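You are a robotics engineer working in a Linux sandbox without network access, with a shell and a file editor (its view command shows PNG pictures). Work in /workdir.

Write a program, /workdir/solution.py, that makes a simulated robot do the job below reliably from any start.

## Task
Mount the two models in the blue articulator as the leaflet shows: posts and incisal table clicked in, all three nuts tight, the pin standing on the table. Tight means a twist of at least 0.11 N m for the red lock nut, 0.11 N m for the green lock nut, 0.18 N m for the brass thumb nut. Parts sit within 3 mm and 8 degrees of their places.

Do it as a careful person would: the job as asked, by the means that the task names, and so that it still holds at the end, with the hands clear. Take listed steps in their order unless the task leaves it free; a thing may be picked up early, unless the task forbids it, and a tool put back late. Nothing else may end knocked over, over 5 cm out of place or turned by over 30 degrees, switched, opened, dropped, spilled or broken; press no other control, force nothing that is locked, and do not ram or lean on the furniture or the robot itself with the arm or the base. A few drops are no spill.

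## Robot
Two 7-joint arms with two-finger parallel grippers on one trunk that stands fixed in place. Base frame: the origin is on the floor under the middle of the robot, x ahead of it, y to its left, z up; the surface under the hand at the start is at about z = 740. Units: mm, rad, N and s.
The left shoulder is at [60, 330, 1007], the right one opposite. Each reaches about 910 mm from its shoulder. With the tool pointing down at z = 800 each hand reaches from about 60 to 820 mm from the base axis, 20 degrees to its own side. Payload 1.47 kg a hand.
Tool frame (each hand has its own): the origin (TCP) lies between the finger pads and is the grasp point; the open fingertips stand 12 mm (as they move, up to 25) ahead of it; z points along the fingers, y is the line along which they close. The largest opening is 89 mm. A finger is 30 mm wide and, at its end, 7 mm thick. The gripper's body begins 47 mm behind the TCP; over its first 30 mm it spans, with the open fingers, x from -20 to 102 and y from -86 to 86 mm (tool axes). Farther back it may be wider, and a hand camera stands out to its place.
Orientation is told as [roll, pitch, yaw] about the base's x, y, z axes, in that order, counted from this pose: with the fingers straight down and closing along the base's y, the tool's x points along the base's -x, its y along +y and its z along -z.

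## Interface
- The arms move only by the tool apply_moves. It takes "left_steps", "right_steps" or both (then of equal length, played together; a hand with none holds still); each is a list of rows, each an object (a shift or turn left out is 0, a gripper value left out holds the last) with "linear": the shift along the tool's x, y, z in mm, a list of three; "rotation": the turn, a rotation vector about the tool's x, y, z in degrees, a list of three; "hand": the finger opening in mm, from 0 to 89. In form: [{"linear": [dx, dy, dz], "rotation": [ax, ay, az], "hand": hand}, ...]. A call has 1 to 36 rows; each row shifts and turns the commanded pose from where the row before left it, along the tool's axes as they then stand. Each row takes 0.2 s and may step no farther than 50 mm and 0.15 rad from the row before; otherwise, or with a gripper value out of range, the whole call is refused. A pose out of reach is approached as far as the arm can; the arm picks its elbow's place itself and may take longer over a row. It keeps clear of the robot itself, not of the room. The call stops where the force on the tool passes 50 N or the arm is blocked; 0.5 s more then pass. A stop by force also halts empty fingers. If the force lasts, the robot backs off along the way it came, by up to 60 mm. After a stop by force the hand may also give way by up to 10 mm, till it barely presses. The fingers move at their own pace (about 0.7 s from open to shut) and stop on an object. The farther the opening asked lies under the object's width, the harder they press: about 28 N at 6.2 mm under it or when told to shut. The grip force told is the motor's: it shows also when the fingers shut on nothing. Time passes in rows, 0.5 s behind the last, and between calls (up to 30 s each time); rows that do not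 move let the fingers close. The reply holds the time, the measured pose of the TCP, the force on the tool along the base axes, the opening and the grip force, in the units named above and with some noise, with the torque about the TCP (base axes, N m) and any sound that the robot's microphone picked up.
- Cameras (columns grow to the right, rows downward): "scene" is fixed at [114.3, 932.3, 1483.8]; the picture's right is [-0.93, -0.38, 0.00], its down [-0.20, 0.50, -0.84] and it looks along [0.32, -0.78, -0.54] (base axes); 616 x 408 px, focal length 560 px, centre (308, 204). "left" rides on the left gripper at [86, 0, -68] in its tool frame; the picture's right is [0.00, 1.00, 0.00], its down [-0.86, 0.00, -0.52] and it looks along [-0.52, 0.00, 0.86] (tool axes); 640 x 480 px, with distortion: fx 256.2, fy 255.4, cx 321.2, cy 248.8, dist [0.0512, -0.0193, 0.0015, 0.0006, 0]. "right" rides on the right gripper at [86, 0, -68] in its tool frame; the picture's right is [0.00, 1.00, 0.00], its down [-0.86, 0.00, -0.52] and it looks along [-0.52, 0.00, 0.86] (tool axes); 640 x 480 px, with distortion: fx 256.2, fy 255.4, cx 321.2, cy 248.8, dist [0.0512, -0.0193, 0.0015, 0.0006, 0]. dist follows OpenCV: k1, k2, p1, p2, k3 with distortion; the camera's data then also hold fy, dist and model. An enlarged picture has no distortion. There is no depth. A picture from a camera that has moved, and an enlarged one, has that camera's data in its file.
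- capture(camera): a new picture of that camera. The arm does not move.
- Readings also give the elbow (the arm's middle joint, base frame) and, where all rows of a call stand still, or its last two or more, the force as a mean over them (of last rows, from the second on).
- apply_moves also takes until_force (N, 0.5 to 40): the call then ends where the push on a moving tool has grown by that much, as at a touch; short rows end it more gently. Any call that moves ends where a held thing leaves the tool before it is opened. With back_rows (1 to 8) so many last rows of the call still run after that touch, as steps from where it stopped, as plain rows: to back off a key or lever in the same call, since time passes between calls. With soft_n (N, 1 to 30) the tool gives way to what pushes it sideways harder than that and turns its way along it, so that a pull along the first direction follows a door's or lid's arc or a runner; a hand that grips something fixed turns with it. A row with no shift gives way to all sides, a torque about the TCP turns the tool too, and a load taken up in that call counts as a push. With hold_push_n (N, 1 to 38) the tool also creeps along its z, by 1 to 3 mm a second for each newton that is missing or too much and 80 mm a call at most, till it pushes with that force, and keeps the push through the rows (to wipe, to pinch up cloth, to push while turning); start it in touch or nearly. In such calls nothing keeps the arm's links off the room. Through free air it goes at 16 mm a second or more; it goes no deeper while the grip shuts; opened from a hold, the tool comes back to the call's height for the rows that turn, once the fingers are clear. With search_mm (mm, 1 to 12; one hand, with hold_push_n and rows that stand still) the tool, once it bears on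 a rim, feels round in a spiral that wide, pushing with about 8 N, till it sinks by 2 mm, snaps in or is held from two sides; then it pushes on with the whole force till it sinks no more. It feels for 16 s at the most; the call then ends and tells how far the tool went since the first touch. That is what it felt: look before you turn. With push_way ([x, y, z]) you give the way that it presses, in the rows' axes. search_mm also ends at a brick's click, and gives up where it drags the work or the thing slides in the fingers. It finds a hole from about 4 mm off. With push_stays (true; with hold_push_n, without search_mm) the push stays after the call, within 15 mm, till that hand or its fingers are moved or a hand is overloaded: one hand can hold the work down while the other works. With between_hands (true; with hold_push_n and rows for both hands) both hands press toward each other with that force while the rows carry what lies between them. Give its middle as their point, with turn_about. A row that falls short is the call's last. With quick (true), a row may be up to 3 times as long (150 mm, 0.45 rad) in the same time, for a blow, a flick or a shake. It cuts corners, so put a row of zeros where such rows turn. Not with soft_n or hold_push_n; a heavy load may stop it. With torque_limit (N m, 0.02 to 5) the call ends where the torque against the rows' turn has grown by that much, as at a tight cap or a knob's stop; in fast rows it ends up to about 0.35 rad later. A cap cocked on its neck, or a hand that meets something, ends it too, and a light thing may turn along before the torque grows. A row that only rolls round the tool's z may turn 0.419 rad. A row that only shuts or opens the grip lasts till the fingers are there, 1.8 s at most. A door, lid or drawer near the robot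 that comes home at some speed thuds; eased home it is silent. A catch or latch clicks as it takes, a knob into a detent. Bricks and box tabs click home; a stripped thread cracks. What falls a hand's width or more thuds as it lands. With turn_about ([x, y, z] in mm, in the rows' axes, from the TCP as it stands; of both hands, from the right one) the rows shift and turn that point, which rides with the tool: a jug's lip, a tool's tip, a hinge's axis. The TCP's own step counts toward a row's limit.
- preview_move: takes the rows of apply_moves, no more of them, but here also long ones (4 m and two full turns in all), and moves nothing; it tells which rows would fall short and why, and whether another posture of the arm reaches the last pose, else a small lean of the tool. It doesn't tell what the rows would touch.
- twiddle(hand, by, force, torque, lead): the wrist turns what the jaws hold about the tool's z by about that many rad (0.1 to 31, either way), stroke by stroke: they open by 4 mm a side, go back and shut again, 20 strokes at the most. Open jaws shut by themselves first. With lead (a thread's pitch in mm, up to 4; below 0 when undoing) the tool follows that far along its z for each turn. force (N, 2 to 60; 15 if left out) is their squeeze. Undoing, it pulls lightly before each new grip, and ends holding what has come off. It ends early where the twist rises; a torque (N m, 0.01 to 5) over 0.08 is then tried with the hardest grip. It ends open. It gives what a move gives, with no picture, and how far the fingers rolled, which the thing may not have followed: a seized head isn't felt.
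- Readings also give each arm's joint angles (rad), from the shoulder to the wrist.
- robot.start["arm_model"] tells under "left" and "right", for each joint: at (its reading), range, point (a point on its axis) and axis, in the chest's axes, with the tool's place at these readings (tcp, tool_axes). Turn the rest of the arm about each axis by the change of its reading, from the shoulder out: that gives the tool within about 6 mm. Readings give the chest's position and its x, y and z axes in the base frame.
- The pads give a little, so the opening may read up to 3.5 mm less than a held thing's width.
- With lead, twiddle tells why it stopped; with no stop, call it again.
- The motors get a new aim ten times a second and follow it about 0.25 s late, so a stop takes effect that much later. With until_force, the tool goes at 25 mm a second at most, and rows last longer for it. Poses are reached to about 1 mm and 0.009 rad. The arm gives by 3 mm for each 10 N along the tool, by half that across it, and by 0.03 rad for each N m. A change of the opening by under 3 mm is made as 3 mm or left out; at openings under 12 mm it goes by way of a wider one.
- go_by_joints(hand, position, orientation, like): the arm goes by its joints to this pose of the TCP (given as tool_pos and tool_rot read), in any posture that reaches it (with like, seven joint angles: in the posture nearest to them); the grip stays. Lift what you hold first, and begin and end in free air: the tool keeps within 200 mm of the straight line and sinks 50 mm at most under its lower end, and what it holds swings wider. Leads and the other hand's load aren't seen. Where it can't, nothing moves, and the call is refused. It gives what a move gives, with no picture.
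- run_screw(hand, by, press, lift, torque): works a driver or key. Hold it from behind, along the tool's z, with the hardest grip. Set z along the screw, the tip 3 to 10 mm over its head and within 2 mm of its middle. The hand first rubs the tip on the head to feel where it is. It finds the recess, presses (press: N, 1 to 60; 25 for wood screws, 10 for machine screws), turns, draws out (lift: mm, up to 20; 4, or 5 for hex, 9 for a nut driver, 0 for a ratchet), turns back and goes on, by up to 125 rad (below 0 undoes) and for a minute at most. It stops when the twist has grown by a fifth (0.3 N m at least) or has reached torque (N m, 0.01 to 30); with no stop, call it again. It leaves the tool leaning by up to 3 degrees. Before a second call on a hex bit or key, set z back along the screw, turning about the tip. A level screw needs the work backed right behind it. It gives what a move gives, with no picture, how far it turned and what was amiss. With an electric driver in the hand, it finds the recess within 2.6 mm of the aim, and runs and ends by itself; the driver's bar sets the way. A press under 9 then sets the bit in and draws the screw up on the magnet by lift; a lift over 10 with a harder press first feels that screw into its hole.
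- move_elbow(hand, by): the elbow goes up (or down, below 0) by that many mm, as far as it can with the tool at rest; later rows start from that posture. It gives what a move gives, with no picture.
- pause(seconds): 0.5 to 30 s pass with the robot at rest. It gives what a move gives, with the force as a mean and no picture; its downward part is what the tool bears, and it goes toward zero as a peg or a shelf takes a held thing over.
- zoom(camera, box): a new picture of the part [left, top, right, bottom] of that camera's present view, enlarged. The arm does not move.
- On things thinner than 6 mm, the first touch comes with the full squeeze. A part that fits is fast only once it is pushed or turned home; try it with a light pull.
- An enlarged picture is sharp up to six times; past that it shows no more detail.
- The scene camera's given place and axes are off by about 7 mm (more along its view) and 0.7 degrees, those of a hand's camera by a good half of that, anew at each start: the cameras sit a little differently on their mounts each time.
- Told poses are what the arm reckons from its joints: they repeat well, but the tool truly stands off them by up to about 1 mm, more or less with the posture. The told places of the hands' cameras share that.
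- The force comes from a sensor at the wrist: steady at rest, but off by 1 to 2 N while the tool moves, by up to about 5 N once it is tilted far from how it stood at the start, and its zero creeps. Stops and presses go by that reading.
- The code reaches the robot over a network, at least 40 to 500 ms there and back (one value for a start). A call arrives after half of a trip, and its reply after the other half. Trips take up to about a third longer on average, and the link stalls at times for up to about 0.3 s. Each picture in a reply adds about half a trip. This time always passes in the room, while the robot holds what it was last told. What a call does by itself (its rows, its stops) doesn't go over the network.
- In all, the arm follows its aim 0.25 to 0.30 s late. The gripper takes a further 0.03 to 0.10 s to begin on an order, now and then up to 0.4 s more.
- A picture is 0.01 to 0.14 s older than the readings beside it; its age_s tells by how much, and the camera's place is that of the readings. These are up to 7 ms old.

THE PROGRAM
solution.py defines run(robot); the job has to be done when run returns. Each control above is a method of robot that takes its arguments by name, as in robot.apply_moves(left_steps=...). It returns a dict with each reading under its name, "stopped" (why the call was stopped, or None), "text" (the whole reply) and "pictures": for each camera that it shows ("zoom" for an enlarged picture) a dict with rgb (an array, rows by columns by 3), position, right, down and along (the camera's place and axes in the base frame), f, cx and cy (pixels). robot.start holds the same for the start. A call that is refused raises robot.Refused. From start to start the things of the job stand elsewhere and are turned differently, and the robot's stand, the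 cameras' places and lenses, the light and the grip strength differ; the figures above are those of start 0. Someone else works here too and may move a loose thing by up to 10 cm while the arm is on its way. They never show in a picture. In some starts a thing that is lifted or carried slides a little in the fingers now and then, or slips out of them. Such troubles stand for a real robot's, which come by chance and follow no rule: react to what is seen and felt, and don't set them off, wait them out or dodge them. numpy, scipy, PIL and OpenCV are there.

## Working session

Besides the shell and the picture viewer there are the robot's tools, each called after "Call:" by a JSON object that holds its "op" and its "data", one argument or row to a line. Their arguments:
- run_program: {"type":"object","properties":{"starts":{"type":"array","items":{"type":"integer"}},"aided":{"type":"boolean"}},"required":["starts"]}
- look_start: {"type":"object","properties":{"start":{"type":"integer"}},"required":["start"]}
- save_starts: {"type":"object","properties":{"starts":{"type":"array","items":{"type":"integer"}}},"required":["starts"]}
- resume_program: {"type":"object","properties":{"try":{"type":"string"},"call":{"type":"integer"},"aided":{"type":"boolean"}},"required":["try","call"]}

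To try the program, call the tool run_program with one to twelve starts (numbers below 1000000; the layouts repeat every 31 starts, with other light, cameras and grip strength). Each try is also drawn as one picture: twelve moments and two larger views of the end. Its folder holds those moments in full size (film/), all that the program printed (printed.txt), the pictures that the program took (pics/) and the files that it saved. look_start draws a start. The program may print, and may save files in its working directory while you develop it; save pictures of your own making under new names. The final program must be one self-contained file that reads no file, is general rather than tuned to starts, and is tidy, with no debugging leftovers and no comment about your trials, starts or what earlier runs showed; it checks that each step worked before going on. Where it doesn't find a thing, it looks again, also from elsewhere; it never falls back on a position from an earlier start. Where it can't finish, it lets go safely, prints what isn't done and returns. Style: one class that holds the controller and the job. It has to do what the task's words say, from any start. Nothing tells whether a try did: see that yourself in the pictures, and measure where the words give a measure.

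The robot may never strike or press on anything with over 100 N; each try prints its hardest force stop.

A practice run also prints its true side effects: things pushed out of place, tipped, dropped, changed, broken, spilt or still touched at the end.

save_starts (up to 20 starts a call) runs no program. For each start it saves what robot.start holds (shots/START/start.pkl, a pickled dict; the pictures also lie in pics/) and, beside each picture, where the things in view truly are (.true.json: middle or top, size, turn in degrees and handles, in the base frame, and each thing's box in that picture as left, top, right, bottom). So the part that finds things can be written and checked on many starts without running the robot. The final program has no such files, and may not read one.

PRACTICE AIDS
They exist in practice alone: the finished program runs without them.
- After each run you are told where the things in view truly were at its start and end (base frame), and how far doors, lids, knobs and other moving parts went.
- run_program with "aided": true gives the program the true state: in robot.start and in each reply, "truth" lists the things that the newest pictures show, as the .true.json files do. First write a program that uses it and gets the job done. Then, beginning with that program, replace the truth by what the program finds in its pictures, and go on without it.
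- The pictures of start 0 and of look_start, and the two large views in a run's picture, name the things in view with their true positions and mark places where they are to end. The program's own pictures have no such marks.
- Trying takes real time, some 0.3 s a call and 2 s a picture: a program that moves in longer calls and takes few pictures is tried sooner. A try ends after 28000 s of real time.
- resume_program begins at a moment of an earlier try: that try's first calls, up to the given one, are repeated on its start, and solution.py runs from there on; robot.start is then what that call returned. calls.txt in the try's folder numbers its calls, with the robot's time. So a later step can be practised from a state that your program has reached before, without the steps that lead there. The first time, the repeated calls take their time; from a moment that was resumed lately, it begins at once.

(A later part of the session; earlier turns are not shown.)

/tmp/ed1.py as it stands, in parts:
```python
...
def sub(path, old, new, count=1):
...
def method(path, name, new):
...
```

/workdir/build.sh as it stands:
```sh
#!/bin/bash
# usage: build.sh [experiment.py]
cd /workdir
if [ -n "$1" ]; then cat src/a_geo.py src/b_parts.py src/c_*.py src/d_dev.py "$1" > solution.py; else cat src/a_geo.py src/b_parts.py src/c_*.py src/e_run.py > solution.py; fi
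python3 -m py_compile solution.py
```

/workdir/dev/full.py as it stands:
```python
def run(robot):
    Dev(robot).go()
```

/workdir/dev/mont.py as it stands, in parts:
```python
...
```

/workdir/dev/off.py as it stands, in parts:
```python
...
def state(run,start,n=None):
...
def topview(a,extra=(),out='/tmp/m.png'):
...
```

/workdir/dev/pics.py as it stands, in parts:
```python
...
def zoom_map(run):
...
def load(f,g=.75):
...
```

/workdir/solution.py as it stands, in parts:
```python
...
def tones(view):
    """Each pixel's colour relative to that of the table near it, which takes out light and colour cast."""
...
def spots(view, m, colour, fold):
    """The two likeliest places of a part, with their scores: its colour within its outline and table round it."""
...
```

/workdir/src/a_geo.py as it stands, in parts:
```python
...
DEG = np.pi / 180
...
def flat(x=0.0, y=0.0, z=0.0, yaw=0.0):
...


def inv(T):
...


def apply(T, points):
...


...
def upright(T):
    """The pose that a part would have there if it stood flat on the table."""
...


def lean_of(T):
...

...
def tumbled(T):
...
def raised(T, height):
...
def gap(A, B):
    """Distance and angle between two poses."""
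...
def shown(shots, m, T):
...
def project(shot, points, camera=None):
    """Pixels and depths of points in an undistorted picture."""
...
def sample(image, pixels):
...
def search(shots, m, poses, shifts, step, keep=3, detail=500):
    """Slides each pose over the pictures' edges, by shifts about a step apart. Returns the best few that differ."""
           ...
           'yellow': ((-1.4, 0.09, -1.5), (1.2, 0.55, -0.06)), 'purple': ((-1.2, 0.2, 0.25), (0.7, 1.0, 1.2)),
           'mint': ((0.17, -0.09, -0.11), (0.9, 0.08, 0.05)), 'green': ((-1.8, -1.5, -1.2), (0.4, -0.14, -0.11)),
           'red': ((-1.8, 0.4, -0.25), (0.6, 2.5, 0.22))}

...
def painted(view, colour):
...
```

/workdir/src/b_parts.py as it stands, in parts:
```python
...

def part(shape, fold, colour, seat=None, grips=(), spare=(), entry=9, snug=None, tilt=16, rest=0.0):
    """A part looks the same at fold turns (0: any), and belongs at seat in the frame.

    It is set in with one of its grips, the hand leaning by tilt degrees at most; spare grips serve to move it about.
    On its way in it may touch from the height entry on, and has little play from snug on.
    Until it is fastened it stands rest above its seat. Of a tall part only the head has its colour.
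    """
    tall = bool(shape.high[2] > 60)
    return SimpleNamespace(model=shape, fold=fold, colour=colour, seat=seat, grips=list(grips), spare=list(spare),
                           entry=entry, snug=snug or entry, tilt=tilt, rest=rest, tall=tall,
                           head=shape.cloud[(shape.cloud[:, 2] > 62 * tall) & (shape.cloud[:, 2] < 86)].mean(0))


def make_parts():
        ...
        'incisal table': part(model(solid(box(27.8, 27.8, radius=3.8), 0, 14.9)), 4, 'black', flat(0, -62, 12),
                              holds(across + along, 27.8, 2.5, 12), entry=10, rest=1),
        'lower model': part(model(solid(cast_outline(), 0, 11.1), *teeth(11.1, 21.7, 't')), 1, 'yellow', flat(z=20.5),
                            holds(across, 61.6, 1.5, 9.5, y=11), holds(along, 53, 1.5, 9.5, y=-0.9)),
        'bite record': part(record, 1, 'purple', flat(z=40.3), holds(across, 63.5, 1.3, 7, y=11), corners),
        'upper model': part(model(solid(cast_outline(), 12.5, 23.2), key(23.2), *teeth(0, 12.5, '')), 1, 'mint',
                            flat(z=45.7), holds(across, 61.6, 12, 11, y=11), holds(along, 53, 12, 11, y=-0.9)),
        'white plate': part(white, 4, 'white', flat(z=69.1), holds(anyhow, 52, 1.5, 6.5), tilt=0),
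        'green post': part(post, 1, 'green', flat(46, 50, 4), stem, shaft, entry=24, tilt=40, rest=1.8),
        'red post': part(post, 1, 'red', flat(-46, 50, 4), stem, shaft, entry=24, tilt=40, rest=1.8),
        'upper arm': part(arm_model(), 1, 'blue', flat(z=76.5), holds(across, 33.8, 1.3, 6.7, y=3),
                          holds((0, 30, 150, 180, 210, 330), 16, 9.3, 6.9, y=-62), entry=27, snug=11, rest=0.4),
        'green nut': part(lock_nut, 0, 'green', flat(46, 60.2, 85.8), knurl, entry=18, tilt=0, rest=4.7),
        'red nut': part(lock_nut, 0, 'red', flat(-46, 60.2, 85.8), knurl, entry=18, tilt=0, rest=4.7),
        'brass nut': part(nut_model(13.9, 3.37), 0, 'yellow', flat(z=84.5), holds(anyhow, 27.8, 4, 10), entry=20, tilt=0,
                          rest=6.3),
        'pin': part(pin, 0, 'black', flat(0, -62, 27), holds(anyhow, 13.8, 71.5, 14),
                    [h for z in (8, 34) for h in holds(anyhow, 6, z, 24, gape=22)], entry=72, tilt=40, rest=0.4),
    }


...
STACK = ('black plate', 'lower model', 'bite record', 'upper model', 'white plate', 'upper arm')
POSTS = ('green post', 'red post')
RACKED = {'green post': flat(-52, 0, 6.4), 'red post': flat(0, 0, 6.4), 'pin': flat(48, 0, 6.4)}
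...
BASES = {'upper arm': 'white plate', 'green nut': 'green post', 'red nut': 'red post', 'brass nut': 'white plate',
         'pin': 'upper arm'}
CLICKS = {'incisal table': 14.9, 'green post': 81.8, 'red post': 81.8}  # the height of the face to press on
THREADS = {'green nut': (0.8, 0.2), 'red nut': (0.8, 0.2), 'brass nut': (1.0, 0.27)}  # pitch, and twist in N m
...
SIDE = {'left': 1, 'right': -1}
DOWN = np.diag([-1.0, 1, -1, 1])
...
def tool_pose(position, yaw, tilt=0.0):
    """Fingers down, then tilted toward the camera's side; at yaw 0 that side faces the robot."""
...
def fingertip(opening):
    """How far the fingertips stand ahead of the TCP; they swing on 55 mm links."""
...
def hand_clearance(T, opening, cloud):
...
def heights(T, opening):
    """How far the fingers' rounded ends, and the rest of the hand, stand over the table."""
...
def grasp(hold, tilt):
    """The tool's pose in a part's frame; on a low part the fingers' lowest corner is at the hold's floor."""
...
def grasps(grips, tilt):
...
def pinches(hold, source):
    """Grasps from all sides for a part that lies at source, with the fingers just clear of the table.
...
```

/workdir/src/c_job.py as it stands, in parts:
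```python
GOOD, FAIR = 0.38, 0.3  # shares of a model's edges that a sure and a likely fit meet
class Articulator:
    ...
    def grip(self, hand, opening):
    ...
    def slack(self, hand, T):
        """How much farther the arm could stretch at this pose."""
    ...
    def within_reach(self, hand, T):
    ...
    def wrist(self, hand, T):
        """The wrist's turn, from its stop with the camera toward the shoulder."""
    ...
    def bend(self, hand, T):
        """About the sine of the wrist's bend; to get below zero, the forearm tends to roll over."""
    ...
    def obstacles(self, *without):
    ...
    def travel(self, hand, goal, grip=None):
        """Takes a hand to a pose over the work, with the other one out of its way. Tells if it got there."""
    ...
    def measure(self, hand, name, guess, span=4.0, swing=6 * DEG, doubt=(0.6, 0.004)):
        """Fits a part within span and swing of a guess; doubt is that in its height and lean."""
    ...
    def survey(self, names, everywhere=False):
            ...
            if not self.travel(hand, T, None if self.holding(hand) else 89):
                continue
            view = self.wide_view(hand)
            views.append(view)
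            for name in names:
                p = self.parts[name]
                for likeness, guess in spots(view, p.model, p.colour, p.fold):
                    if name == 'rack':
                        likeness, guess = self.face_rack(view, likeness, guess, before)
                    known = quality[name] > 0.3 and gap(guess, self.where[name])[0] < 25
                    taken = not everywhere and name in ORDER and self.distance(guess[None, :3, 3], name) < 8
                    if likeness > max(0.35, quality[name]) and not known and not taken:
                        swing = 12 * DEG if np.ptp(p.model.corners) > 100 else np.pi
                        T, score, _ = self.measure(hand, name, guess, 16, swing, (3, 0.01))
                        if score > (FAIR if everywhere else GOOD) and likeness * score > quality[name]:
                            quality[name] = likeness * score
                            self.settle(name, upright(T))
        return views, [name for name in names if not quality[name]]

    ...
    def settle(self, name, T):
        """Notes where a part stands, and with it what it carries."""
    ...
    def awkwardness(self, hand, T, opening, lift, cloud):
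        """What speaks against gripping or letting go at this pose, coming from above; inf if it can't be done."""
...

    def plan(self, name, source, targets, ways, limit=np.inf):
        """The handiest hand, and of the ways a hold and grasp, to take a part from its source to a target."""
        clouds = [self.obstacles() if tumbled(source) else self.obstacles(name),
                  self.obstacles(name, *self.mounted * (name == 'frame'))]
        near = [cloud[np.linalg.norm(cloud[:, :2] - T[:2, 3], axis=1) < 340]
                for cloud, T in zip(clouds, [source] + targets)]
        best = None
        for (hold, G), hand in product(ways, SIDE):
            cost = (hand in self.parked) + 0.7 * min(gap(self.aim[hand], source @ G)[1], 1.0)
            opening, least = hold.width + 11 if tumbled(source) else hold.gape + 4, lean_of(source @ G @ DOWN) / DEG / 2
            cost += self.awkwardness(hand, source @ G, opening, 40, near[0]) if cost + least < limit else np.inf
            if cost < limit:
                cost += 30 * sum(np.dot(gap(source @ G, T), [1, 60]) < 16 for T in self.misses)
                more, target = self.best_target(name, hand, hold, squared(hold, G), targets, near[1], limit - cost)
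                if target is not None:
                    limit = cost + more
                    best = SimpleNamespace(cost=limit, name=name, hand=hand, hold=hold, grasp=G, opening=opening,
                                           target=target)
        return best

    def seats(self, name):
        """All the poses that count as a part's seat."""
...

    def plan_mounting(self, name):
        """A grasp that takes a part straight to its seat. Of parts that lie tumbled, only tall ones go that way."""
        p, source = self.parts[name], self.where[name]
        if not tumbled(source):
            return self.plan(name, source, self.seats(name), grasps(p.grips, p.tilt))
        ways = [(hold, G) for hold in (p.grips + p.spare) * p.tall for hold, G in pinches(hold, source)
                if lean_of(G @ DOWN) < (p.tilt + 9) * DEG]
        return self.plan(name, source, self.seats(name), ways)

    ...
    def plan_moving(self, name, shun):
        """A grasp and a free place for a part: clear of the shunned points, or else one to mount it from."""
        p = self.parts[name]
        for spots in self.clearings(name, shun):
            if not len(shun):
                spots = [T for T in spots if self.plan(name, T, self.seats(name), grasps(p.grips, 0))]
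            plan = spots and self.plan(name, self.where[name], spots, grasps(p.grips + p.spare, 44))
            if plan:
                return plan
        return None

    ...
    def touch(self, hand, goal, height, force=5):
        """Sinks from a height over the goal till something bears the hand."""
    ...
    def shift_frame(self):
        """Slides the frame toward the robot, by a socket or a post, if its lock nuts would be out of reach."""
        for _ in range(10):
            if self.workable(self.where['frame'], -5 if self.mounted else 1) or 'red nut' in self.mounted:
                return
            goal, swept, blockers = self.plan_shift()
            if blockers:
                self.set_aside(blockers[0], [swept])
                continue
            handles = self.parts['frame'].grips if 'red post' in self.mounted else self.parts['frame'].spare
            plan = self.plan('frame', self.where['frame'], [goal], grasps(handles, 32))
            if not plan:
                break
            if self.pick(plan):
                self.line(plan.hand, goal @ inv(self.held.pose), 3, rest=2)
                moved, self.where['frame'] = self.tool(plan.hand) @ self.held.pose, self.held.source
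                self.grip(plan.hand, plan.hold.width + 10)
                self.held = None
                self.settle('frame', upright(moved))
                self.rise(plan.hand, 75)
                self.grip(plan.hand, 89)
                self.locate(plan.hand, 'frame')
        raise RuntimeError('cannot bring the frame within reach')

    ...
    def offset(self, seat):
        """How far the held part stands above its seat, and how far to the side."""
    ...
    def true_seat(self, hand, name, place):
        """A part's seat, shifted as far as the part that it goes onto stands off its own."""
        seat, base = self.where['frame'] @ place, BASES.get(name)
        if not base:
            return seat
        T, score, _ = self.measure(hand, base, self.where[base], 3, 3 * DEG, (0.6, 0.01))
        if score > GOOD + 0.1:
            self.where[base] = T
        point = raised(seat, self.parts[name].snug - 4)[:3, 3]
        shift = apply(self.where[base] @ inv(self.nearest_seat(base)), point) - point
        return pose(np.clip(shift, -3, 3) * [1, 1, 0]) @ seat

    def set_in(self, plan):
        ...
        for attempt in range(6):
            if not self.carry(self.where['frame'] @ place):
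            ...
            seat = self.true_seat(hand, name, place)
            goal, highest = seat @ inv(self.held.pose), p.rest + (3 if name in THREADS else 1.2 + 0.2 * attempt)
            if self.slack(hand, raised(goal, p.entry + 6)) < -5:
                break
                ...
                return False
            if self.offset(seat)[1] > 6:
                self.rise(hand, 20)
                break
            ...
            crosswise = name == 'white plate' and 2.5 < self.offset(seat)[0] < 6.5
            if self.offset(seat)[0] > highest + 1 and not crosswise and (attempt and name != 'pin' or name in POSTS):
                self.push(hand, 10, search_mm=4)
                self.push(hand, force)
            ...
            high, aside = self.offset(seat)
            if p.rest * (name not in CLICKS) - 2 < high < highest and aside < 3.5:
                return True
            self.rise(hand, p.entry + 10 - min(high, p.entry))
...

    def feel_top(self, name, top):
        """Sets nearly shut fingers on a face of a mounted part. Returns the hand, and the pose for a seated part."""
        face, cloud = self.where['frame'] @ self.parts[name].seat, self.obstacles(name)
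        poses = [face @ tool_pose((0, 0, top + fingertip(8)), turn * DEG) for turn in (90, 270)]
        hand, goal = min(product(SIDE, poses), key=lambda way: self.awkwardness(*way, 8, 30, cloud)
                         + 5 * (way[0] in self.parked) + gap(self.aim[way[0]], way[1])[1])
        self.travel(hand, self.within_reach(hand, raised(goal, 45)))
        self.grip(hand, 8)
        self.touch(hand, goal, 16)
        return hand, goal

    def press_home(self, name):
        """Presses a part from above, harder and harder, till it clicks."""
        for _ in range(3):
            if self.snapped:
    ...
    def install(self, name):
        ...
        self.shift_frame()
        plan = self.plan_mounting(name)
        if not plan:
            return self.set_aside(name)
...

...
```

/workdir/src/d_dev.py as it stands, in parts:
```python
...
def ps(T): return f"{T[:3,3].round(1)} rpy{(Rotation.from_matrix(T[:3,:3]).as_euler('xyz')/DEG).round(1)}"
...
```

```bash
cd /workdir && export OMP_NUM_THREADS=1 && cat > /tmp/e1.py <<'E'
exec(open('/tmp/ed1.py').read())
J='/workdir/src/c_job.py'; G='/workdir/src/a_geo.py'; B='/workdir/src/b_parts.py'
# 1 base fit only if enough of it shows
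sub(J,"""        T, score, _ = self.measure(hand, base, self.where[base], 3, 3 * DEG, (0.6, 0.01))
        if score > GOOD + 0.1:
""","""        T, score, shot = self.measure(hand, base, self.where[base], 3, 3 * DEG, (0.6, 0.01))
        if score > GOOD + 0.1 and shown([shot], self.parts[base].model, T) > 70:
""")
# 2 posts
sub(J,"""            goal, highest = seat @ inv(self.held.pose), p.rest + (3 if name in THREADS else 1.2 + 0.2 * attempt)
""","""            goal, highest = seat @ inv(self.held.pose), p.rest + max(p.doubt, 1.2 + 0.2 * attempt)
""")
sub(J,"""            if self.offset(seat)[1] > 6:
""","""            if self.offset(seat)[1] > max(6, p.doubt + 2):
""")
sub(J,"""            if self.offset(seat)[0] > highest + 1 and not crosswise and (attempt and name != 'pin' or name in POSTS):
""","""            if self.offset(seat)[0] > highest + (name not in POSTS) and not crosswise and (
                    attempt and name != 'pin' or name in POSTS):
""")
sub(J,"""            if p.rest * (name not in CLICKS) - 2 < high < highest and aside < 3.5:
""","""            if p.rest * (name not in CLICKS) - max(2, p.doubt) < high < highest and aside < max(3.5, p.doubt):
""")
sub(B,"entry=9, snug=None, tilt=16, rest=0.0):","entry=9, snug=None, tilt=16, rest=0.0, doubt=0.0):")
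sub(B,"""    Until it is fastened it stands rest above its seat. Of a tall part only the head has its colour.
""","""    Until it is fastened it stands rest above its seat, give or take the doubt. Of a tall part only the head is coloured.
""")
sub(B,"rest=rest, tall=tall,","rest=rest, doubt=doubt, tall=tall,")
sub(B,"""        'green post': part(post, 1, 'green', flat(46, 50, 4), stem, shaft, entry=24, tilt=40, rest=1.8),
        'red post': part(post, 1, 'red', flat(-46, 50, 4), stem, shaft, entry=24, tilt=40, rest=1.8),
""","""        'green post': part(post, 1, 'green', flat(46, 50, 4), stem, shaft, entry=24, tilt=40, rest=1.8, doubt=7.5),
        'red post': part(post, 1, 'red', flat(-46, 50, 4), stem, shaft, entry=24, tilt=40, rest=1.8, doubt=7.5),
""")
sub(B,"""entry=18, tilt=0, rest=4.7),""","""entry=18, tilt=0, rest=4.7, doubt=3),""",2)
sub(B,"""                          rest=6.3),""","""                          rest=6.3, doubt=3),""")
# 3 rack
sub(G,"(0.4, -0.14, -0.11))","(0.4, -0.08, -0.09))")
sub(G,"'red': ((-1.8, 0.4, -0.25)","'red': ((-1.8, 0.34, -0.25)")
sub(J,"""                        likeness, guess = self.face_rack(view, likeness, guess, before)
""","""                        likeness *= self.rack_signs(view, guess, before)
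""")
sub(J,"""                            self.settle(name, upright(T))
        return views""","""                            self.settle(name, self.face_rack(hand, upright(T)) if name == 'rack' else upright(T))
        return views""")
method(J,'face_rack','''
    def rack_signs(self, view, guess, before):
        """What tells the rack from other white bars: its last place, or else the colours of its posts."""
        if 'rack' in before:
            return 1.5 * (gap(guess, before['rack'])[0] < 190)
        heads = apply(guess, [[(x, y, 71) for x in range(-64, 65, 4) for y in (-12, -4, 4, 12)]])
        masks = [painted(view, self.parts[name].colour).astype(np.float32) for name in POSTS]
        return 0.9 * sum(min(1.0, 30 * sample(mask, project(view, heads)[0]).mean()) for mask in masks)

    def face_rack(self, hand, T):
        """The rack's pose, turned the way round in which the parts that it holds fit best."""
        for name in self.racked:
            self.where.pop(name, None)
        return max((T, T @ flat(yaw=np.pi)), key=lambda T: sum(
            self.measure(hand, name, T @ RACKED[name], 3, 0)[1] for name in self.racked))
''')
# 4 feeling a top
method(J,'feel_top','''
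    def feel_top(self, name, top):
        """Sets nearly shut fingers on a face of a mounted part. Returns the hand, and the pose for a seated part."""
        face, cloud = self.where['frame'] @ self.parts[name].seat, self.obstacles(name, BASES.get(name))
        poses = [face @ tool_pose((0, 0, top + fingertip(8)), turn * DEG)
                 for turn in ((90, 270) if name in POSTS else (0, 90, 180, 270))]
        hand, goal = min(product(SIDE, poses), key=lambda way: min(self.awkwardness(*way, 8, 30, cloud),
                         300 - self.slack(*way) + abs(self.wrist(*way) - np.pi) / DEG)
                         + 5 * (way[0] in self.parked) + gap(self.aim[way[0]], way[1])[1])
        self.travel(hand, self.within_reach(hand, raised(goal, 45)))
        self.grip(hand, 8)
        self.touch(hand, goal, 16)
        return hand, goal
''')
# 5 the stack under a seat is no obstacle
sub(J,"""    def plan(self, name, source, targets, ways, limit=np.inf):
        \"\"\"The handiest hand, and of the ways a hold and grasp, to take a part from its source to a target.\"\"\"
        clouds = [self.obstacles() if tumbled(source) else self.obstacles(name),
                  self.obstacles(name, *self.mounted * (name == 'frame'))]
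""","""    def plan(self, name, source, targets, ways, limit=np.inf, beside=()):
        \"\"\"The handiest hand, and of the ways a hold and grasp, to take a part from its source to a target.

        At the target, the parts named in beside are known to leave room for the fingers.
        \"\"\"
        clouds = [self.obstacles() if tumbled(source) else self.obstacles(name), self.obstacles(name, *beside)]
""")
sub(J,"""            plan = self.plan('frame', self.where['frame'], [goal], grasps(handles, 32))""","""            plan = self.plan('frame', self.where['frame'], [goal], grasps(handles, 32), beside=self.mounted)""")
method(J,'plan_mounting','''
    def plan_mounting(self, name, source, tilt):
        """A grasp that takes a part straight to its seat. Of parts that lie tumbled, only tall ones go that way."""
        p = self.parts[name]
        ways = grasps(p.grips, tilt)
        if tumbled(source):
            ways = [(hold, G) for hold in (p.grips + p.spare) * p.tall for hold, G in pinches(hold, source)
                    if lean_of(G @ DOWN) < (tilt + 9) * DEG]
        return self.plan(name, source, self.seats(name), ways, beside=STACK * (name in STACK))
''')
sub(J,"spots = [T for T in spots if self.plan(name, T, self.seats(name), grasps(p.grips, 0))]","spots = [T for T in spots if self.plan_mounting(name, T, 0)]")
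sub(J,"plan = self.plan_mounting(name)\n","plan = self.plan_mounting(name, self.where[name], self.parts[name].tilt)\n")
sub(J,"grasps(p.grips + p.spare, 44))","grasps(p.grips + p.spare, 64))")
E
python3 /tmp/e1.py && ./build.sh dev/full.py && cat > /tmp/u5.py <<'E'
import sys,time; sys.path.insert(0,'/workdir/dev')
from off import *
a=state(41,25,196)
name='upper model'; print(ps(a.where[name]))
t=time.time(); pl=a.plan_moving(name,()); print(pl and (pl.cost,pl.hand,lean_of(pl.grasp@DOWN)/DEG),time.time()-t)
p=a.parts[name]; src=a.where[name]; cloud=a.obstacles(name)
for hold,G in grasps(p.grips,72):
    T=src@G; l=lean_of(G@DOWN)/DEG
    if l>35 and a.slack('left',T)>-60: print(round(hold.turn/DEG),round(l),'slack %.0f %.0f wrist %.0f'%(a.slack('left',T),a.slack('left',raised(T,40)),a.wrist('left',T)/DEG),np.round(heights(T,hold.gape+4),1),'free',[round(float(hand_clearance(raised(T,h),hold.gape+4,cloud)),1) for h in (0,40)],'bend %.2f'%a.bend('left',T),'cost %.0f'%a.awkwardness('left',T,hold.gape+4,40,cloud))
topview(a)
E
python3 /tmp/u5.py
```

```text
[918.3 169.8 740. ] rpy[   0.     0.  -161.7]
None 1.9851369857788086
```

View /tmp/m.png

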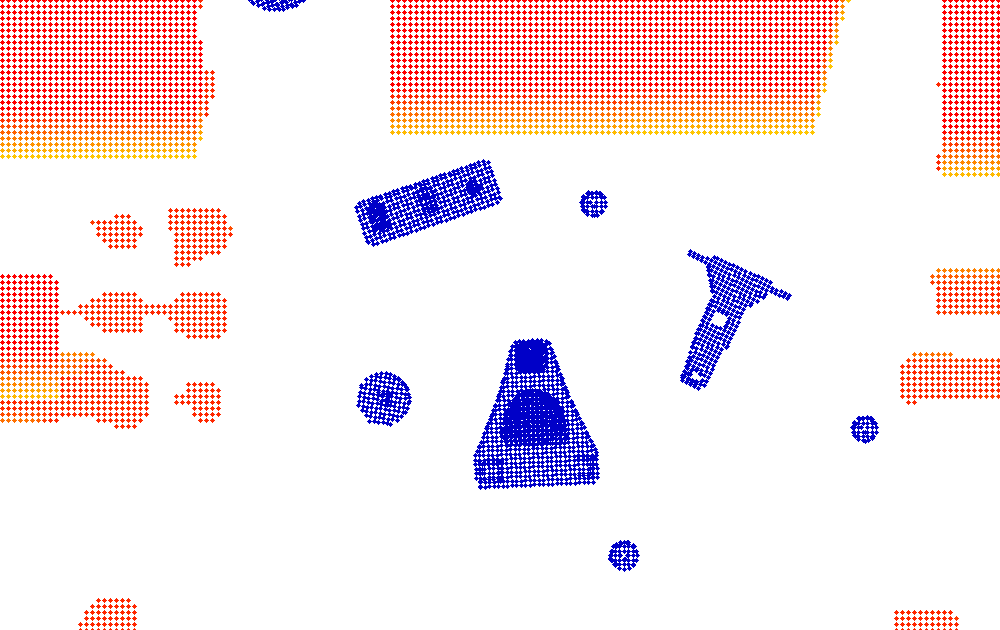

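```bash
cd /workdir && export OMP_NUM_THREADS=1 && grep -n "upper model" runs/041_start25/log.txt | head -5 | cut -c1-200; cat > /tmp/u5.py <<'E'
import sys,time; sys.path.insert(0,'/workdir/dev')
from off import *
a=state(41,25,196)
name='upper model'; print(ps(a.where[name]), a.shoulder)
p=a.parts[name]; src=a.where[name]; cloud=a.obstacles(name)
for hold,G in grasps(p.grips,72):
    T=src@G; l=lean_of(G@DOWN)/DEG
    if l>30 and a.slack('left',T)>-90: print(round(hold.turn/DEG),round(l),'slack %.0f %.0f wrist %.0f'%(a.slack('left',T),a.slack('left',raised(T,40)),a.wrist('left',T)/DEG),np.round(heights(T,hold.gape+4),1),'bend %.2f'%a.bend('left',T))
for r in glob.glob('/workdir/runs/041*'):
    s=int(r.split('start')[1]); fs=sorted(int(f.split('/')[-1][:-4]) for f in glob.glob(r+'/st/*')); a=state(41,s,fs[0])
    print(s,a.shoulder['left'].round(),[(n,T[:2,3].round().tolist()) for n,T in a.where.items() if max(a.slack(h,tool_pose(T[:3,3]+(0,0,20),0)) for h in SIDE)<0])
E
python3 /tmp/u5.py; ls shots | tr '\n' ' '
```

```text
28:  #63 measure upper model 0.67 [861.6 153.6 740.6] rpy[   0.3    0.2 -160.9] d=[ 4.9 -2.4  0.6] err[ 0.2 -2.4  0.6] -1
92:==== upper model: call 181 t=371.9
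93:!! aside upper model
94:PICK upper model left lean 40 hand lean 40 turn 0 cost 51
95:  #184 measure upper model 0.73 [861.3 155.8 739.9] rpy[  -0.    -0.1 -160.9] d=[-0.4 -2.1 -0.1] err[-0.  -0.3 -0.1] -1
[918.3 169.8 740. ] rpy[   0.     0.  -161.7] {'left': array([  60. ,  330.1, 1007. ]), 'right': array([  60. , -329.9, 1007. ])}
54 [  60.  330. 1007.] [('red post', [762.0, 29.0]), ('pin', [763.0, -19.0]), ('green post', [760.0, 81.0]), ('rack', [762.0, 29.0]), ('green nut', [758.0, -167.0])]
23 [  60.  330. 1007.] [('green post', [759.0, 80.0]), ('red post', [760.0, 28.0]), ('pin', [761.0, -20.0]), ('rack', [760.0, 28.0]), ('green nut', [755.0, -168.0])]
18 [  60.  330. 1007.] [('pin', [737.0, 67.0]), ('red post', [743.0, 114.0]), ('green post', [750.0, 166.0]), ('rack', [743.0, 114.0])]
24 [  60.  330. 1007.] []
26 [  60.  330. 1007.] [('black plate', [765.0, 43.0])]
57 [  60.  330. 1007.] [('black plate', [765.0, 42.0])]
17 [  60.  330. 1007.] [('white plate', [785.0, 289.0])]
25 [  60.  330. 1007.] [('pin', [712.0, -34.0]), ('red post', [697.0, 12.0]), ('rack', [697.0, 12.0]), ('upper model', [862.0, 154.0])]
55 [  60.  330. 1007.] []
0 1 10 11 12 13 14 15 2 3 4 5 6 7 8 9 
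```

```bash
cd /workdir && export OMP_NUM_THREADS=1 && cat > /tmp/u5.py <<'E'
import sys,time; sys.path.insert(0,'/workdir/dev')
from off import *
a=state(41,25,196)
name='upper model'
p=a.parts[name]; src=a.where[name]; cloud=a.obstacles(name)
for hold,G in grasps(p.grips+p.spare,72):
    T=src@G; l=lean_of(G@DOWN)/DEG
    if l>30 and a.slack('left',T)>-90: print(round(hold.turn/DEG),round(l),'slack %.0f %.0f wrist %.0f'%(a.slack('left',T),a.slack('left',raised(T,40)),a.wrist('left',T)/DEG),np.round(heights(T,hold.gape+4),1),'free',[round(float(hand_clearance(raised(T,h),hold.gape+4,cloud)),1) for h in (0,40)],'bend %.2f'%a.bend('left',T))
E
python3 /tmp/u5.py; python3 - <<'E'
import json,glob,numpy as np
import re
# farthest loose parts in the layouts seen so far
for s in range(16):
    f=glob.glob(f'/workdir/shots/{s}/pics/*scene*.true.json')+glob.glob(f'/workdir/shots/{s}/*scene*.true.json')
    if not f: continue
    d=json.load(open(f[0])); d=d if isinstance(d,list) else d.get('things',d)
    far=sorted(((min(np.hypot(t['centre'][0]-60,t['centre'][1]-y) for y in (330,-330)),t['name']) for t in d if 'centre' in t and re.search('mounting|model|record|nut|upper arm|incisal table',t['name'])),reverse=True)[:2]
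    print(s,[(round(a),b) for a,b in far])
E
```

```text
0 32 slack -63 -61 wrist 209 [14.  28.5] free [6.2, 5.7] bend 0.81
0 36 slack -53 -50 wrist 209 [14.  27.5] free [7.1, 6.9] bend 0.76
0 40 slack -44 -41 wrist 209 [13.8 26.5] free [8.5, 8.5] bend 0.71
0 44 slack -36 -32 wrist 209 [13.7 25.5] free [9.3, 9.9] bend 0.64
0 48 slack -29 -24 wrist 209 [13.6 24.3] free [9.1, 10.1] bend 0.58
0 52 slack -24 -18 wrist 209 [13.5 23.2] free [8.2, 10.1] bend 0.51
0 56 slack -19 -13 wrist 209 [13.4 22. ] free [8.2, 10.1] bend 0.43
0 60 slack -16 -8 wrist 209 [13.2 20.7] free [8.2, 10.1] bend 0.35
0 64 slack -13 -5 wrist 209 [13.1 19.5] free [1.1, 10.2] bend 0.26
0 68 slack -11 -3 wrist 209 [12.9 17.6] free [0.0, 10.5] bend 0.18
0 72 slack -10 -1 wrist 209 [12.7 10.5] free [0.0, 2.4] bend 0.09
0 [(706, 'green upper model'), (565, 'black mounting plate')]
1 [(694, 'upper arm'), (664, 'green upper model')]
2 [(799, 'green upper model'), (788, 'green lock nut')]
3 [(723, 'upper arm'), (650, 'yellow lower model')]
4 [(765, 'red lock nut'), (731, 'brass thumb nut')]
5 [(608, 'upper arm'), (586, 'green lock nut')]
6 [(735, 'white mounting plate'), (661, 'incisal table')]
7 [(681, 'upper arm'), (614, 'green upper model')]
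8 [(715, 'brass thumb nut'), (698, 'incisal table')]
9 [(755, 'green lock nut'), (646, 'upper arm')]
10 [(734, 'green lock nut'), (712, 'incisal table')]
11 [(721, 'brass thumb nut'), (677, 'white mounting plate')]
12 [(699, 'red lock nut'), (643, 'brass thumb nut')]
13 [(765, 'purple bite record'), (733, 'white mounting plate')]
14 [(793, 'incisal table'), (747, 'green lock nut')]
15 [(663, 'white mounting plate'), (611, 'upper arm')]
```

```bash
cd /workdir && export OMP_NUM_THREADS=1 && cat > /tmp/u6.py <<'E'
import sys; sys.path.insert(0,'/workdir/dev')
from off import *
from pics import zoom_map
import solution
for d in sorted(glob.glob('/workdir/runs/041*')):
    s=int(d.split('start')[1]); n0=min(int(f.split('/')[-1][:-4]) for f in glob.glob(d+'/st/*')); a=state(41,s,n0); zm=zoom_map(d)
    out={}
    for n in sorted(zm):
        if n>n0 or n<40: continue
        r=pickle.load(open(f'{d}/shots/{n}.pkl','rb'))
        if r['name'] is not None: continue
        v=SimpleNamespace(**r['shot'])
        v.image=cv2.GaussianBlur(np.array(Image.open(zm[n]).convert('RGB')).astype(np.float32),(0,0),1.0); v.tones=tones(v)
        for name in ('green nut','red nut','rack'):
            p=a.parts[name]
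            for l,g in spots(v,p.model,p.colour,p.fold):
                if name=='rack': l*=a.rack_signs(v,g,{})
                ok=gap(g,a.where[name])[0]<25
                if l>0.25 or ok: out.setdefault(name,[]).append(f"{l:.2f}{'*' if ok else ''}")
    print(s,out)
E
python3 /tmp/u6.py
```

```text
17 {'green nut': ['0.84*', '0.48', '0.86*', '0.29', '0.95*', '0.92*'], 'red nut': ['0.86*', '0.26', '0.94*', '0.28'], 'rack': ['0.76*', '0.94*']}
18 {'green nut': ['0.35', '0.53*', '0.32', '0.16*', '0.96*'], 'red nut': ['0.73*', '0.71*', '0.95*', '0.92*'], 'rack': ['1.08*']}
23 {'green nut': ['0.90*', '0.37', '0.96*'], 'red nut': ['0.33*', '0.89*', '0.26'], 'rack': ['0.99*', '0.38*']}
24 {'green nut': ['0.31', '0.27', '0.85*', '0.98*'], 'red nut': ['0.87*', '0.82*', '0.66*', '0.28', '0.57*'], 'rack': ['0.00*', '1.01*']}
25 {'green nut': ['0.40', '0.33', '0.95*', '0.96*', '0.38'], 'red nut': ['0.64*', '0.77*', '0.81*', '0.94*'], 'rack': ['0.24*', '1.15*', '0.76*']}
26 {'green nut': ['0.36', '0.29', '0.95*', '0.86*'], 'red nut': ['0.66*', '0.83*', '0.78*', '0.28', '0.95*'], 'rack': ['0.35*', '1.02*', '0.25']}
54 {'green nut': ['0.89*', '0.38', '0.97*'], 'red nut': ['0.24*', '0.87*'], 'rack': ['0.99*', '0.29', '0.82*']}
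55 {'green nut': ['0.28', '0.26', '0.86*', '0.97*'], 'red nut': ['0.84*', '0.86*', '0.65*', '0.25', '0.56*'], 'rack': ['0.00*', '1.01*']}
57 {'green nut': ['0.36', '0.29', '0.95*', '0.88*'], 'red nut': ['0.69*', '0.84*', '0.82*', '0.29', '0.89*'], 'rack': ['0.34*', '1.05*']}
```

```bash
cd /workdir && awk '/==== green nut/{f=1} f' runs/038_start103/log.txt | head -50 | cut -c1-230
```

```text
==== green nut: call 372 t=810.1
!! aside green nut
PICK green nut right lean 8 hand lean 8 turn 180 cost 16
  #374 measure green nut 0.58 [753.3 -86.7 740.5] rpy[-0.  0.  0.] d=[-0.6  1.   0.5] err[0.3 0.3 0.5]
  PUT DOWN [470. -60. 740.] rpy[ 0.  0. 30.] lean 0 hand lean 8
  #381 held green nut 0.83 change [ 0.3 -0.8  0.6] rpy[ 0.2 -0.3 -0. ] w=24.1 err[-0.1  0.2 -0.2]
  approach -0.1,0.6 0.3,0.1 0.2,-0.1
   #385 t=844.9 r  until_force=4 [471.6, -58.4, 769.4] F [-0.4, -0.6, 0.4] w 24.1 | stopped in row 10 (right hand): TOUCH; 
  touch [ 0.9  0.8 -0.3] 0.3
==== green nut: call 389 t=852.8
PICK green nut right lean 0 hand lean 0 turn 180 cost 7
  #391 measure green nut 0.71 [470.9 -59.4 740.3] rpy[-0.  -0.  29.9] d=[-0.   0.   0.3] err[0.9 0.6 0.3]
  #400 held green nut 0.94 change [-0.1 -0.7  0.1] rpy[-0.3 -0.4  0. ] w=24.1 err[0.5 0.2 0.6] tilt 1
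  #401 measure frame 0.78 [ 617.  -131.9  740.6] rpy[  0.2  -0.1 -90.2] d=[-0.7  0.5  0.6] err[0.5 1.1 1.1] -0
  #402 measure green post 0.69 [ 666.9 -178.2  745. ] rpy[  0.2   0.  -90.4] d=[-0.2 -0.5 -0.2] err[ 0.9 -0.2  1. ] -0
  approach -0.0,-0.5 0.5,-0.7 -0.5,-0.3 0.8,0.2 -0.1,0.0
   #408 t=890.5 r  until_force=5 [676.6, -177.5, 860.2] F [-0.9, -0.9, 0.4] w 24.1 | stopped in row 13 (right hand): TOUCH; 
  touch [-0.   0.1  5.6] 0.3
  offset [-0.2  0.1  5.6] rpy[ 0.1  0.2 -0.2] F[-0.9 -0.9  0.4] bias -0.2
   #409 t=893.5 r  hold_push_n=2.8 soft_n=1 [676.6, -177.5, 860.1] F [-1.0, -0.9, 3.5] w 24.1 | 
  offset [-0.2  0.1  5.5] rpy[ 0.1  0.2 -0.2] F[-1.  -0.9  3.5] bias -0.2
   #414 t=906.3 r  hold_push_n=2.8 soft_n=1 [676.7, -178.2, 858.0] F [-1.2, -0.8, 3.8] w 24.1 | 
   #415 t=968.0 r twiddle by=31 force=15 torque=0.08 lead=0.8 [676.8, -177.9, 855.1] F [-0.4, -0.7, -0.2] w 37.2 | fingers rolled: 18.85 / strokes: 7
   #416 t=1029.9 r twiddle by=31 force=15 torque=0.08 lead=0.8 [676.2, -178.0, 853.8] F [-0.4, -0.6, -0.2] w 37.2 | fingers rolled: 15.882 / strokes: 6
   #417 t=1054.1 r twiddle by=31 force=15 torque=0.08 lead=0.8 [676.9, -177.4, 853.3] F [-0.4, -0.6, 0.1] w 37.2 | fingers rolled: 2.304 / strokes: 3 / stopped: the twist at the wrist rose to the torque asked for
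   #421 t=1062.8 r  hold_push_n=7.8 soft_n=2 [676.8, -177.5, 853.0] F [-3.3, -1.1, 8.7] w 24.9 | 
   #422 t=1065.9 r  hold_push_n=8 torque_limit=0.2 [676.7, -177.6, 853.0] F [-0.6, -0.2, 0.4] w 24.9 | stopped in row 7 (right hand): the torque grew by the amount asked; the commanded pose is now the measured one
  #426 measure frame 0.77 [ 617.  -131.5  740.4] rpy[  0.1   0.1 -90.3] d=[-0.4  0.   0.4] err[0.5 0.5 0.8] -0
  approach -0.5,-0.3 -0.7,0.1 -0.6,-0.2 -0.5,-0.2 0.7,0.1 -0.2,0.7 0.3,-0.6 -0.3,0.6
   #437 t=1095.2 r  until_force=5 [676.7, -177.3, 866.8] F [-0.7, -0.7, 1.0] w 8.1 | stopped in row 13 (right hand): TOUCH; 
  touch [-0.3  0.5  2. ] 0.2
  top felt green nut [-0.3 -0.5 -2. ] rpy[-0.1  0.1  0.1]
   #444 t=1110.7 r  hold_push_n=3.1 soft_n=1 [676.3, -178.2, 856.2] F [-0.3, -1.2, 3.0] w 24.9 | 
   #445 t=1122.5 r twiddle by=31 force=15 torque=0.08 lead=0.8 [676.2, -178.3, 856.2] F [-0.6, -0.5, 0.2] w 37.5 | fingers rolled: 0.0 / strokes: 2 / stopped: the twist at the wrist rose to the torque asked for
   #449 t=1131.1 r  hold_push_n=8.1 soft_n=2 [676.8, -178.9, 856.4] F [-1.0, -1.3, 8.0] w 24.9 | 
   #450 t=1132.7 r  hold_push_n=8 torque_limit=0.2 [676.6, -178.9, 856.4] F [0.1, -1.0, 0.4] w 24.9 | stopped in row 3 (right hand): the torque grew by the amount asked; the commanded pose is now the measured one
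  #454 measure frame 0.65 [ 617.1 -131.7  740.2] rpy[ -0.    0.1 -90.4] d=[0.2 0.1 0.2] err[0.6 0.3 0.7] -0
  approach 0.8,0.5 0.5,-0.3 0.1,0.1
   #460 t=1155.3 r  until_force=5 [677.2, -177.8, 866.9] F [-0.8, -0.3, 1.0] w 7.6 | stopped in row 15 (right hand): TOUCH; 
  touch [0.2 0.4 2.1] 0.2
  top felt green nut [ 0.2 -0.4 -2.1] rpy[ 0.   0.  -0.2]
```

```bash
cd /workdir && awk '/==== pin/{f=1} f' runs/038_start96/log.txt | head -60 | cut -c1-200
```

```text
==== pin: call 509 t=1365.8
PICK pin right lean 8 hand lean 8 turn 285 cost 14
  #511 measure pin 0.90 [749.4 -86.4 746.8] rpy[ -1.1  -1.9 -86.7] d=[-1.4 -0.1  0.4] err[0.1 0.  0.7] tilt 2
!! pick failed pin
==== pin: call 511 t=1369.2
PICK pin right lean 12 hand lean 10 turn 300 cost 16
  #513 measure pin 0.91 [749.1 -86.8 746.9] rpy[ -1.1  -2.4 -86.7] d=[ 0.4 -0.3  0.1] err[-0.1  0.   0.9] tilt 2
!! held pin 0.68 21mm 17deg
  #521 held pin 0.68 change [  8.7 -13.6  13. ] rpy[-14.1  -9.    1.3] w=13.6 err[-4.4  0.4 12.7] tilt 1
  #522 measure frame 0.76 [ 680.9 -276.9  739.6] rpy[  0.   -0.  -92.4] d=[ 0.2  0.  -0.4] err[-0.6 -0.6  0.1] -0
  #523 measure upper arm 0.58 [ 680.9 -278.   816.6] rpy[ -0.4  -0.1 -92.1] d=[ 1.4 -0.6  0.1] err[-0.5 -0.7 -0.3] -0
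  approach -0.5,-1.0 -0.5,-0.9 -0.7,-1.0 -0.2,0.5 0.2,0.6 0.5,-0.7 -0.1,0.4 -0.3,0.3
   #532 t=1400.7 r  until_force=5 [606.4, -275.5, 917.2] F [-0.2, -0.2, 1.9] w 13.6 | stopped in row 8 (right hand): TOUCH; 
  touch [-0.4  0.3 66.4] 0.2
  offset [-0.2 -0.4 66.4] rpy[ 0.   0.1 -0.1] F[-0.2 -0.2  1.9] bias 0.5
   #533 t=1403.4 r  hold_push_n=3.5 soft_n=1 [606.3, -275.3, 916.9] F [-0.2, -0.1, 3.6] w 13.6 | 
  offset [-0.5 -0.6 66.1] rpy[ 0.   0.2 -0. ] F[-0.2 -0.1  3.6] bias 0.5
  #537 held pin 0.67 change [-0.1  0.2 -0. ] rpy[0.2 0.1 0. ] w=13.6 err[-7.6  0.7 10.6] tilt 18
  #538 measure frame 0.75 [ 680.9 -276.5  739.4] rpy[  0.1  -0.  -92.3] d=[-0.4  0.  -0.6] err[-0.6 -0.2 -0.2] -0
  #539 measure upper arm 0.59 [ 681.2 -277.8  816.9] rpy[ -0.    0.3 -92.3] d=[0.1 0.3 0.3] err[-0.3 -0.5 -0.1] -0
  approach 0.3,-0.4 1.0,-0.2 -0.0,-1.0 -0.5,0.1 0.5,0.2 -0.0,-0.0
   #546 t=1419.5 r  until_force=5 [607.0, -275.2, 917.1] F [0.0, 0.0, 1.9] w 13.6 | stopped in row 8 (right hand): TOUCH; 
  touch [-0.   0.2 66.2] 0.5
  offset [-0.7  0.3 66.3] rpy[ 0.3  0.4 -0.1] F[0.  0.  1.9] bias 0.8
   #547 t=1422.2 r  hold_push_n=3.8 soft_n=1 [606.9, -275.1, 917.0] F [0.0, 0.0, 3.8] w 13.6 | 
  offset [-0.2  0.  66.1] rpy[ 0.2  0.  -0.2] F[0.  0.  3.8] bias 0.8
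!! search pin
   #548 t=1442.0 r  hold_push_n=10.8 search_mm=4 [584.5, -275.0, 849.7] F [-0.3, -0.3, 6.6] w 13.6 | the right tool went since the first touch: [-22.5, -0.1, -67.0]
   #549 t=1444.7 r  hold_push_n=3.8 soft_n=1 [583.4, -274.7, 849.2] F [-0.2, -0.1, 3.3] w 13.6 | 
  offset [ 10.  -19.2  -1.4] rpy[1.2 0.8 4.4] F[-0.2 -0.1  3.3] bias 0.8
!! held pin 0.43 20mm 17deg
  #554 held pin 0.43 change [-8.6 14.9 -9.7] rpy[15.1  8.7  0.9] w=13.6 err[-23.    1.1 -39.7] tilt 103
  #555 measure frame 0.74 [ 681.  -276.3  739.6] rpy[  0.1   0.  -92.3] d=[-0.1  0.1 -0.4] err[-0.5 -0.1  0.1] -0
  #556 measure upper arm 0.59 [ 681.5 -277.5  817.1] rpy[  0.3   0.4 -92.3] d=[-0.1  0.2  0.2] err[-0.  -0.2  0. ] -0
  approach 0.3,-0.3 -0.1,-0.1 -0.1,-0.1
   #561 t=1467.7 r  until_force=5 [619.6, -274.2, 861.5] F [0.1, -0.1, 1.7] w 13.6 | stopped in row 18 (right hand): TOUCH; 
  touch [ 0.2  1.2 -3.7] 0.4
  offset [-1.4 -0.4 -3.7] rpy[ 0.1  0.1 -0.4] F[ 0.1 -0.1  1.7] bias 0.7
   #562 t=1470.4 r  hold_push_n=3.7 soft_n=1 [619.4, -274.3, 861.3] F [0.1, 0.0, 3.3] w 13.6 | 
  offset [-1.2 -0.4 -3.9] rpy[ 0.1  0.2 -0.4] F[0.1 0.  3.3] bias 0.7
  #566 held pin 0.45 change [0.1 0.4 0.1] rpy[ 0.  -0.2 -0. ] w=13.6 err[-34.    0.9 -34.3] tilt 92
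  #567 measure frame 0.79 [ 681.  -276.7  739.5] rpy[ -0.   -0.  -92.4] d=[ 0.4  0.  -0.5] err[-0.5 -0.4 -0. ] -0
  #568 measure upper arm 0.53 [ 681.5 -277.6  816.7] rpy[ -0.1   0.2 -92.4] d=[-0.2  0.  -0.3] err[ 0.1 -0.3 -0.2] -0
  approach 0.5,-0.6 0.3,-0.8 -0.1,-0.0
   #573 t=1494.3 r  until_force=5 [619.8, -274.7, 861.1] F [-0.5, 0.0, 1.2] w 13.6 | stopped in row 18 (right hand): TOUCH; 
  touch [ 0.7  0.8 -4. ] 0.4
  offset [-1.5 -0.3 -4. ] rpy[-0.3  0.3  0.2] F[-0.5  0.   1.2] bias 0.7
   #574 t=1497.1 r  hold_push_n=3.7 soft_n=1 [619.4, -274.4, 860.6] F [-1.3, -0.7, 4.2] w 13.6 | 
  offset [-1.9 -0.  -4.5] rpy[0.2 0.5 0. ] F[-1.3 -0.7  4.2] bias 0.7
!! held pin 0.52 10mm 7deg
  #579 held pin 0.52 change [-4.9  8.7  1.1] rpy[6.  3.4 0.1] w=13.6 err[-28.9   1.3 -33.9] tilt 93
  #580 measure frame 0.79 [ 681.  -276.9  739.4] rpy[ -0.   -0.  -92.4] d=[ 0.2  0.1 -0.6] err[-0.5 -0.6 -0.1] -0
  #581 measure upper arm 0.56 [ 681.6 -277.7  816.5] rpy[ -0.1   0.1 -92.4] d=[-0.2  0.  -0.2] err[ 0.2 -0.3 -0.5] -0
  approach 0.1,-0.5 -0.1,-0.1 -0.1,-0.3
   #586 t=1521.4 r  until_force=5 [621.6, -274.4, 861.5] F [0.2, 0.0, 1.7] w 13.6 | stopped in row 18 (right hand): TOUCH; 
  touch [ 0.7  1.1 -3.1] 0.1
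  offset [-1.2  0.2 -3.1] rpy[ 0.1 -0.   0.1] F[0.2 0.  1.7] bias 0.6
   #587 t=1524.2 r  hold_push_n=3.6 soft_n=1 [621.7, -274.4, 861.4] F [-0.8, -0.1, 3.4] w 13.6 | 
  offset [-1.5  0.4 -3.2] rpy[0.2 0.1 0.1] F[-0.8 -0.1  3.4] bias 0.6
  #590 held pin 0.44 change [ 0.2 -0.3 -0.3] rpy[-0.3 -0.1  0. ] w=13.6 err[-33.2   2.  -34.6] tilt 92
```

```bash
cd /workdir && ./build.sh dev/full.py
```

```text
(no output)
```

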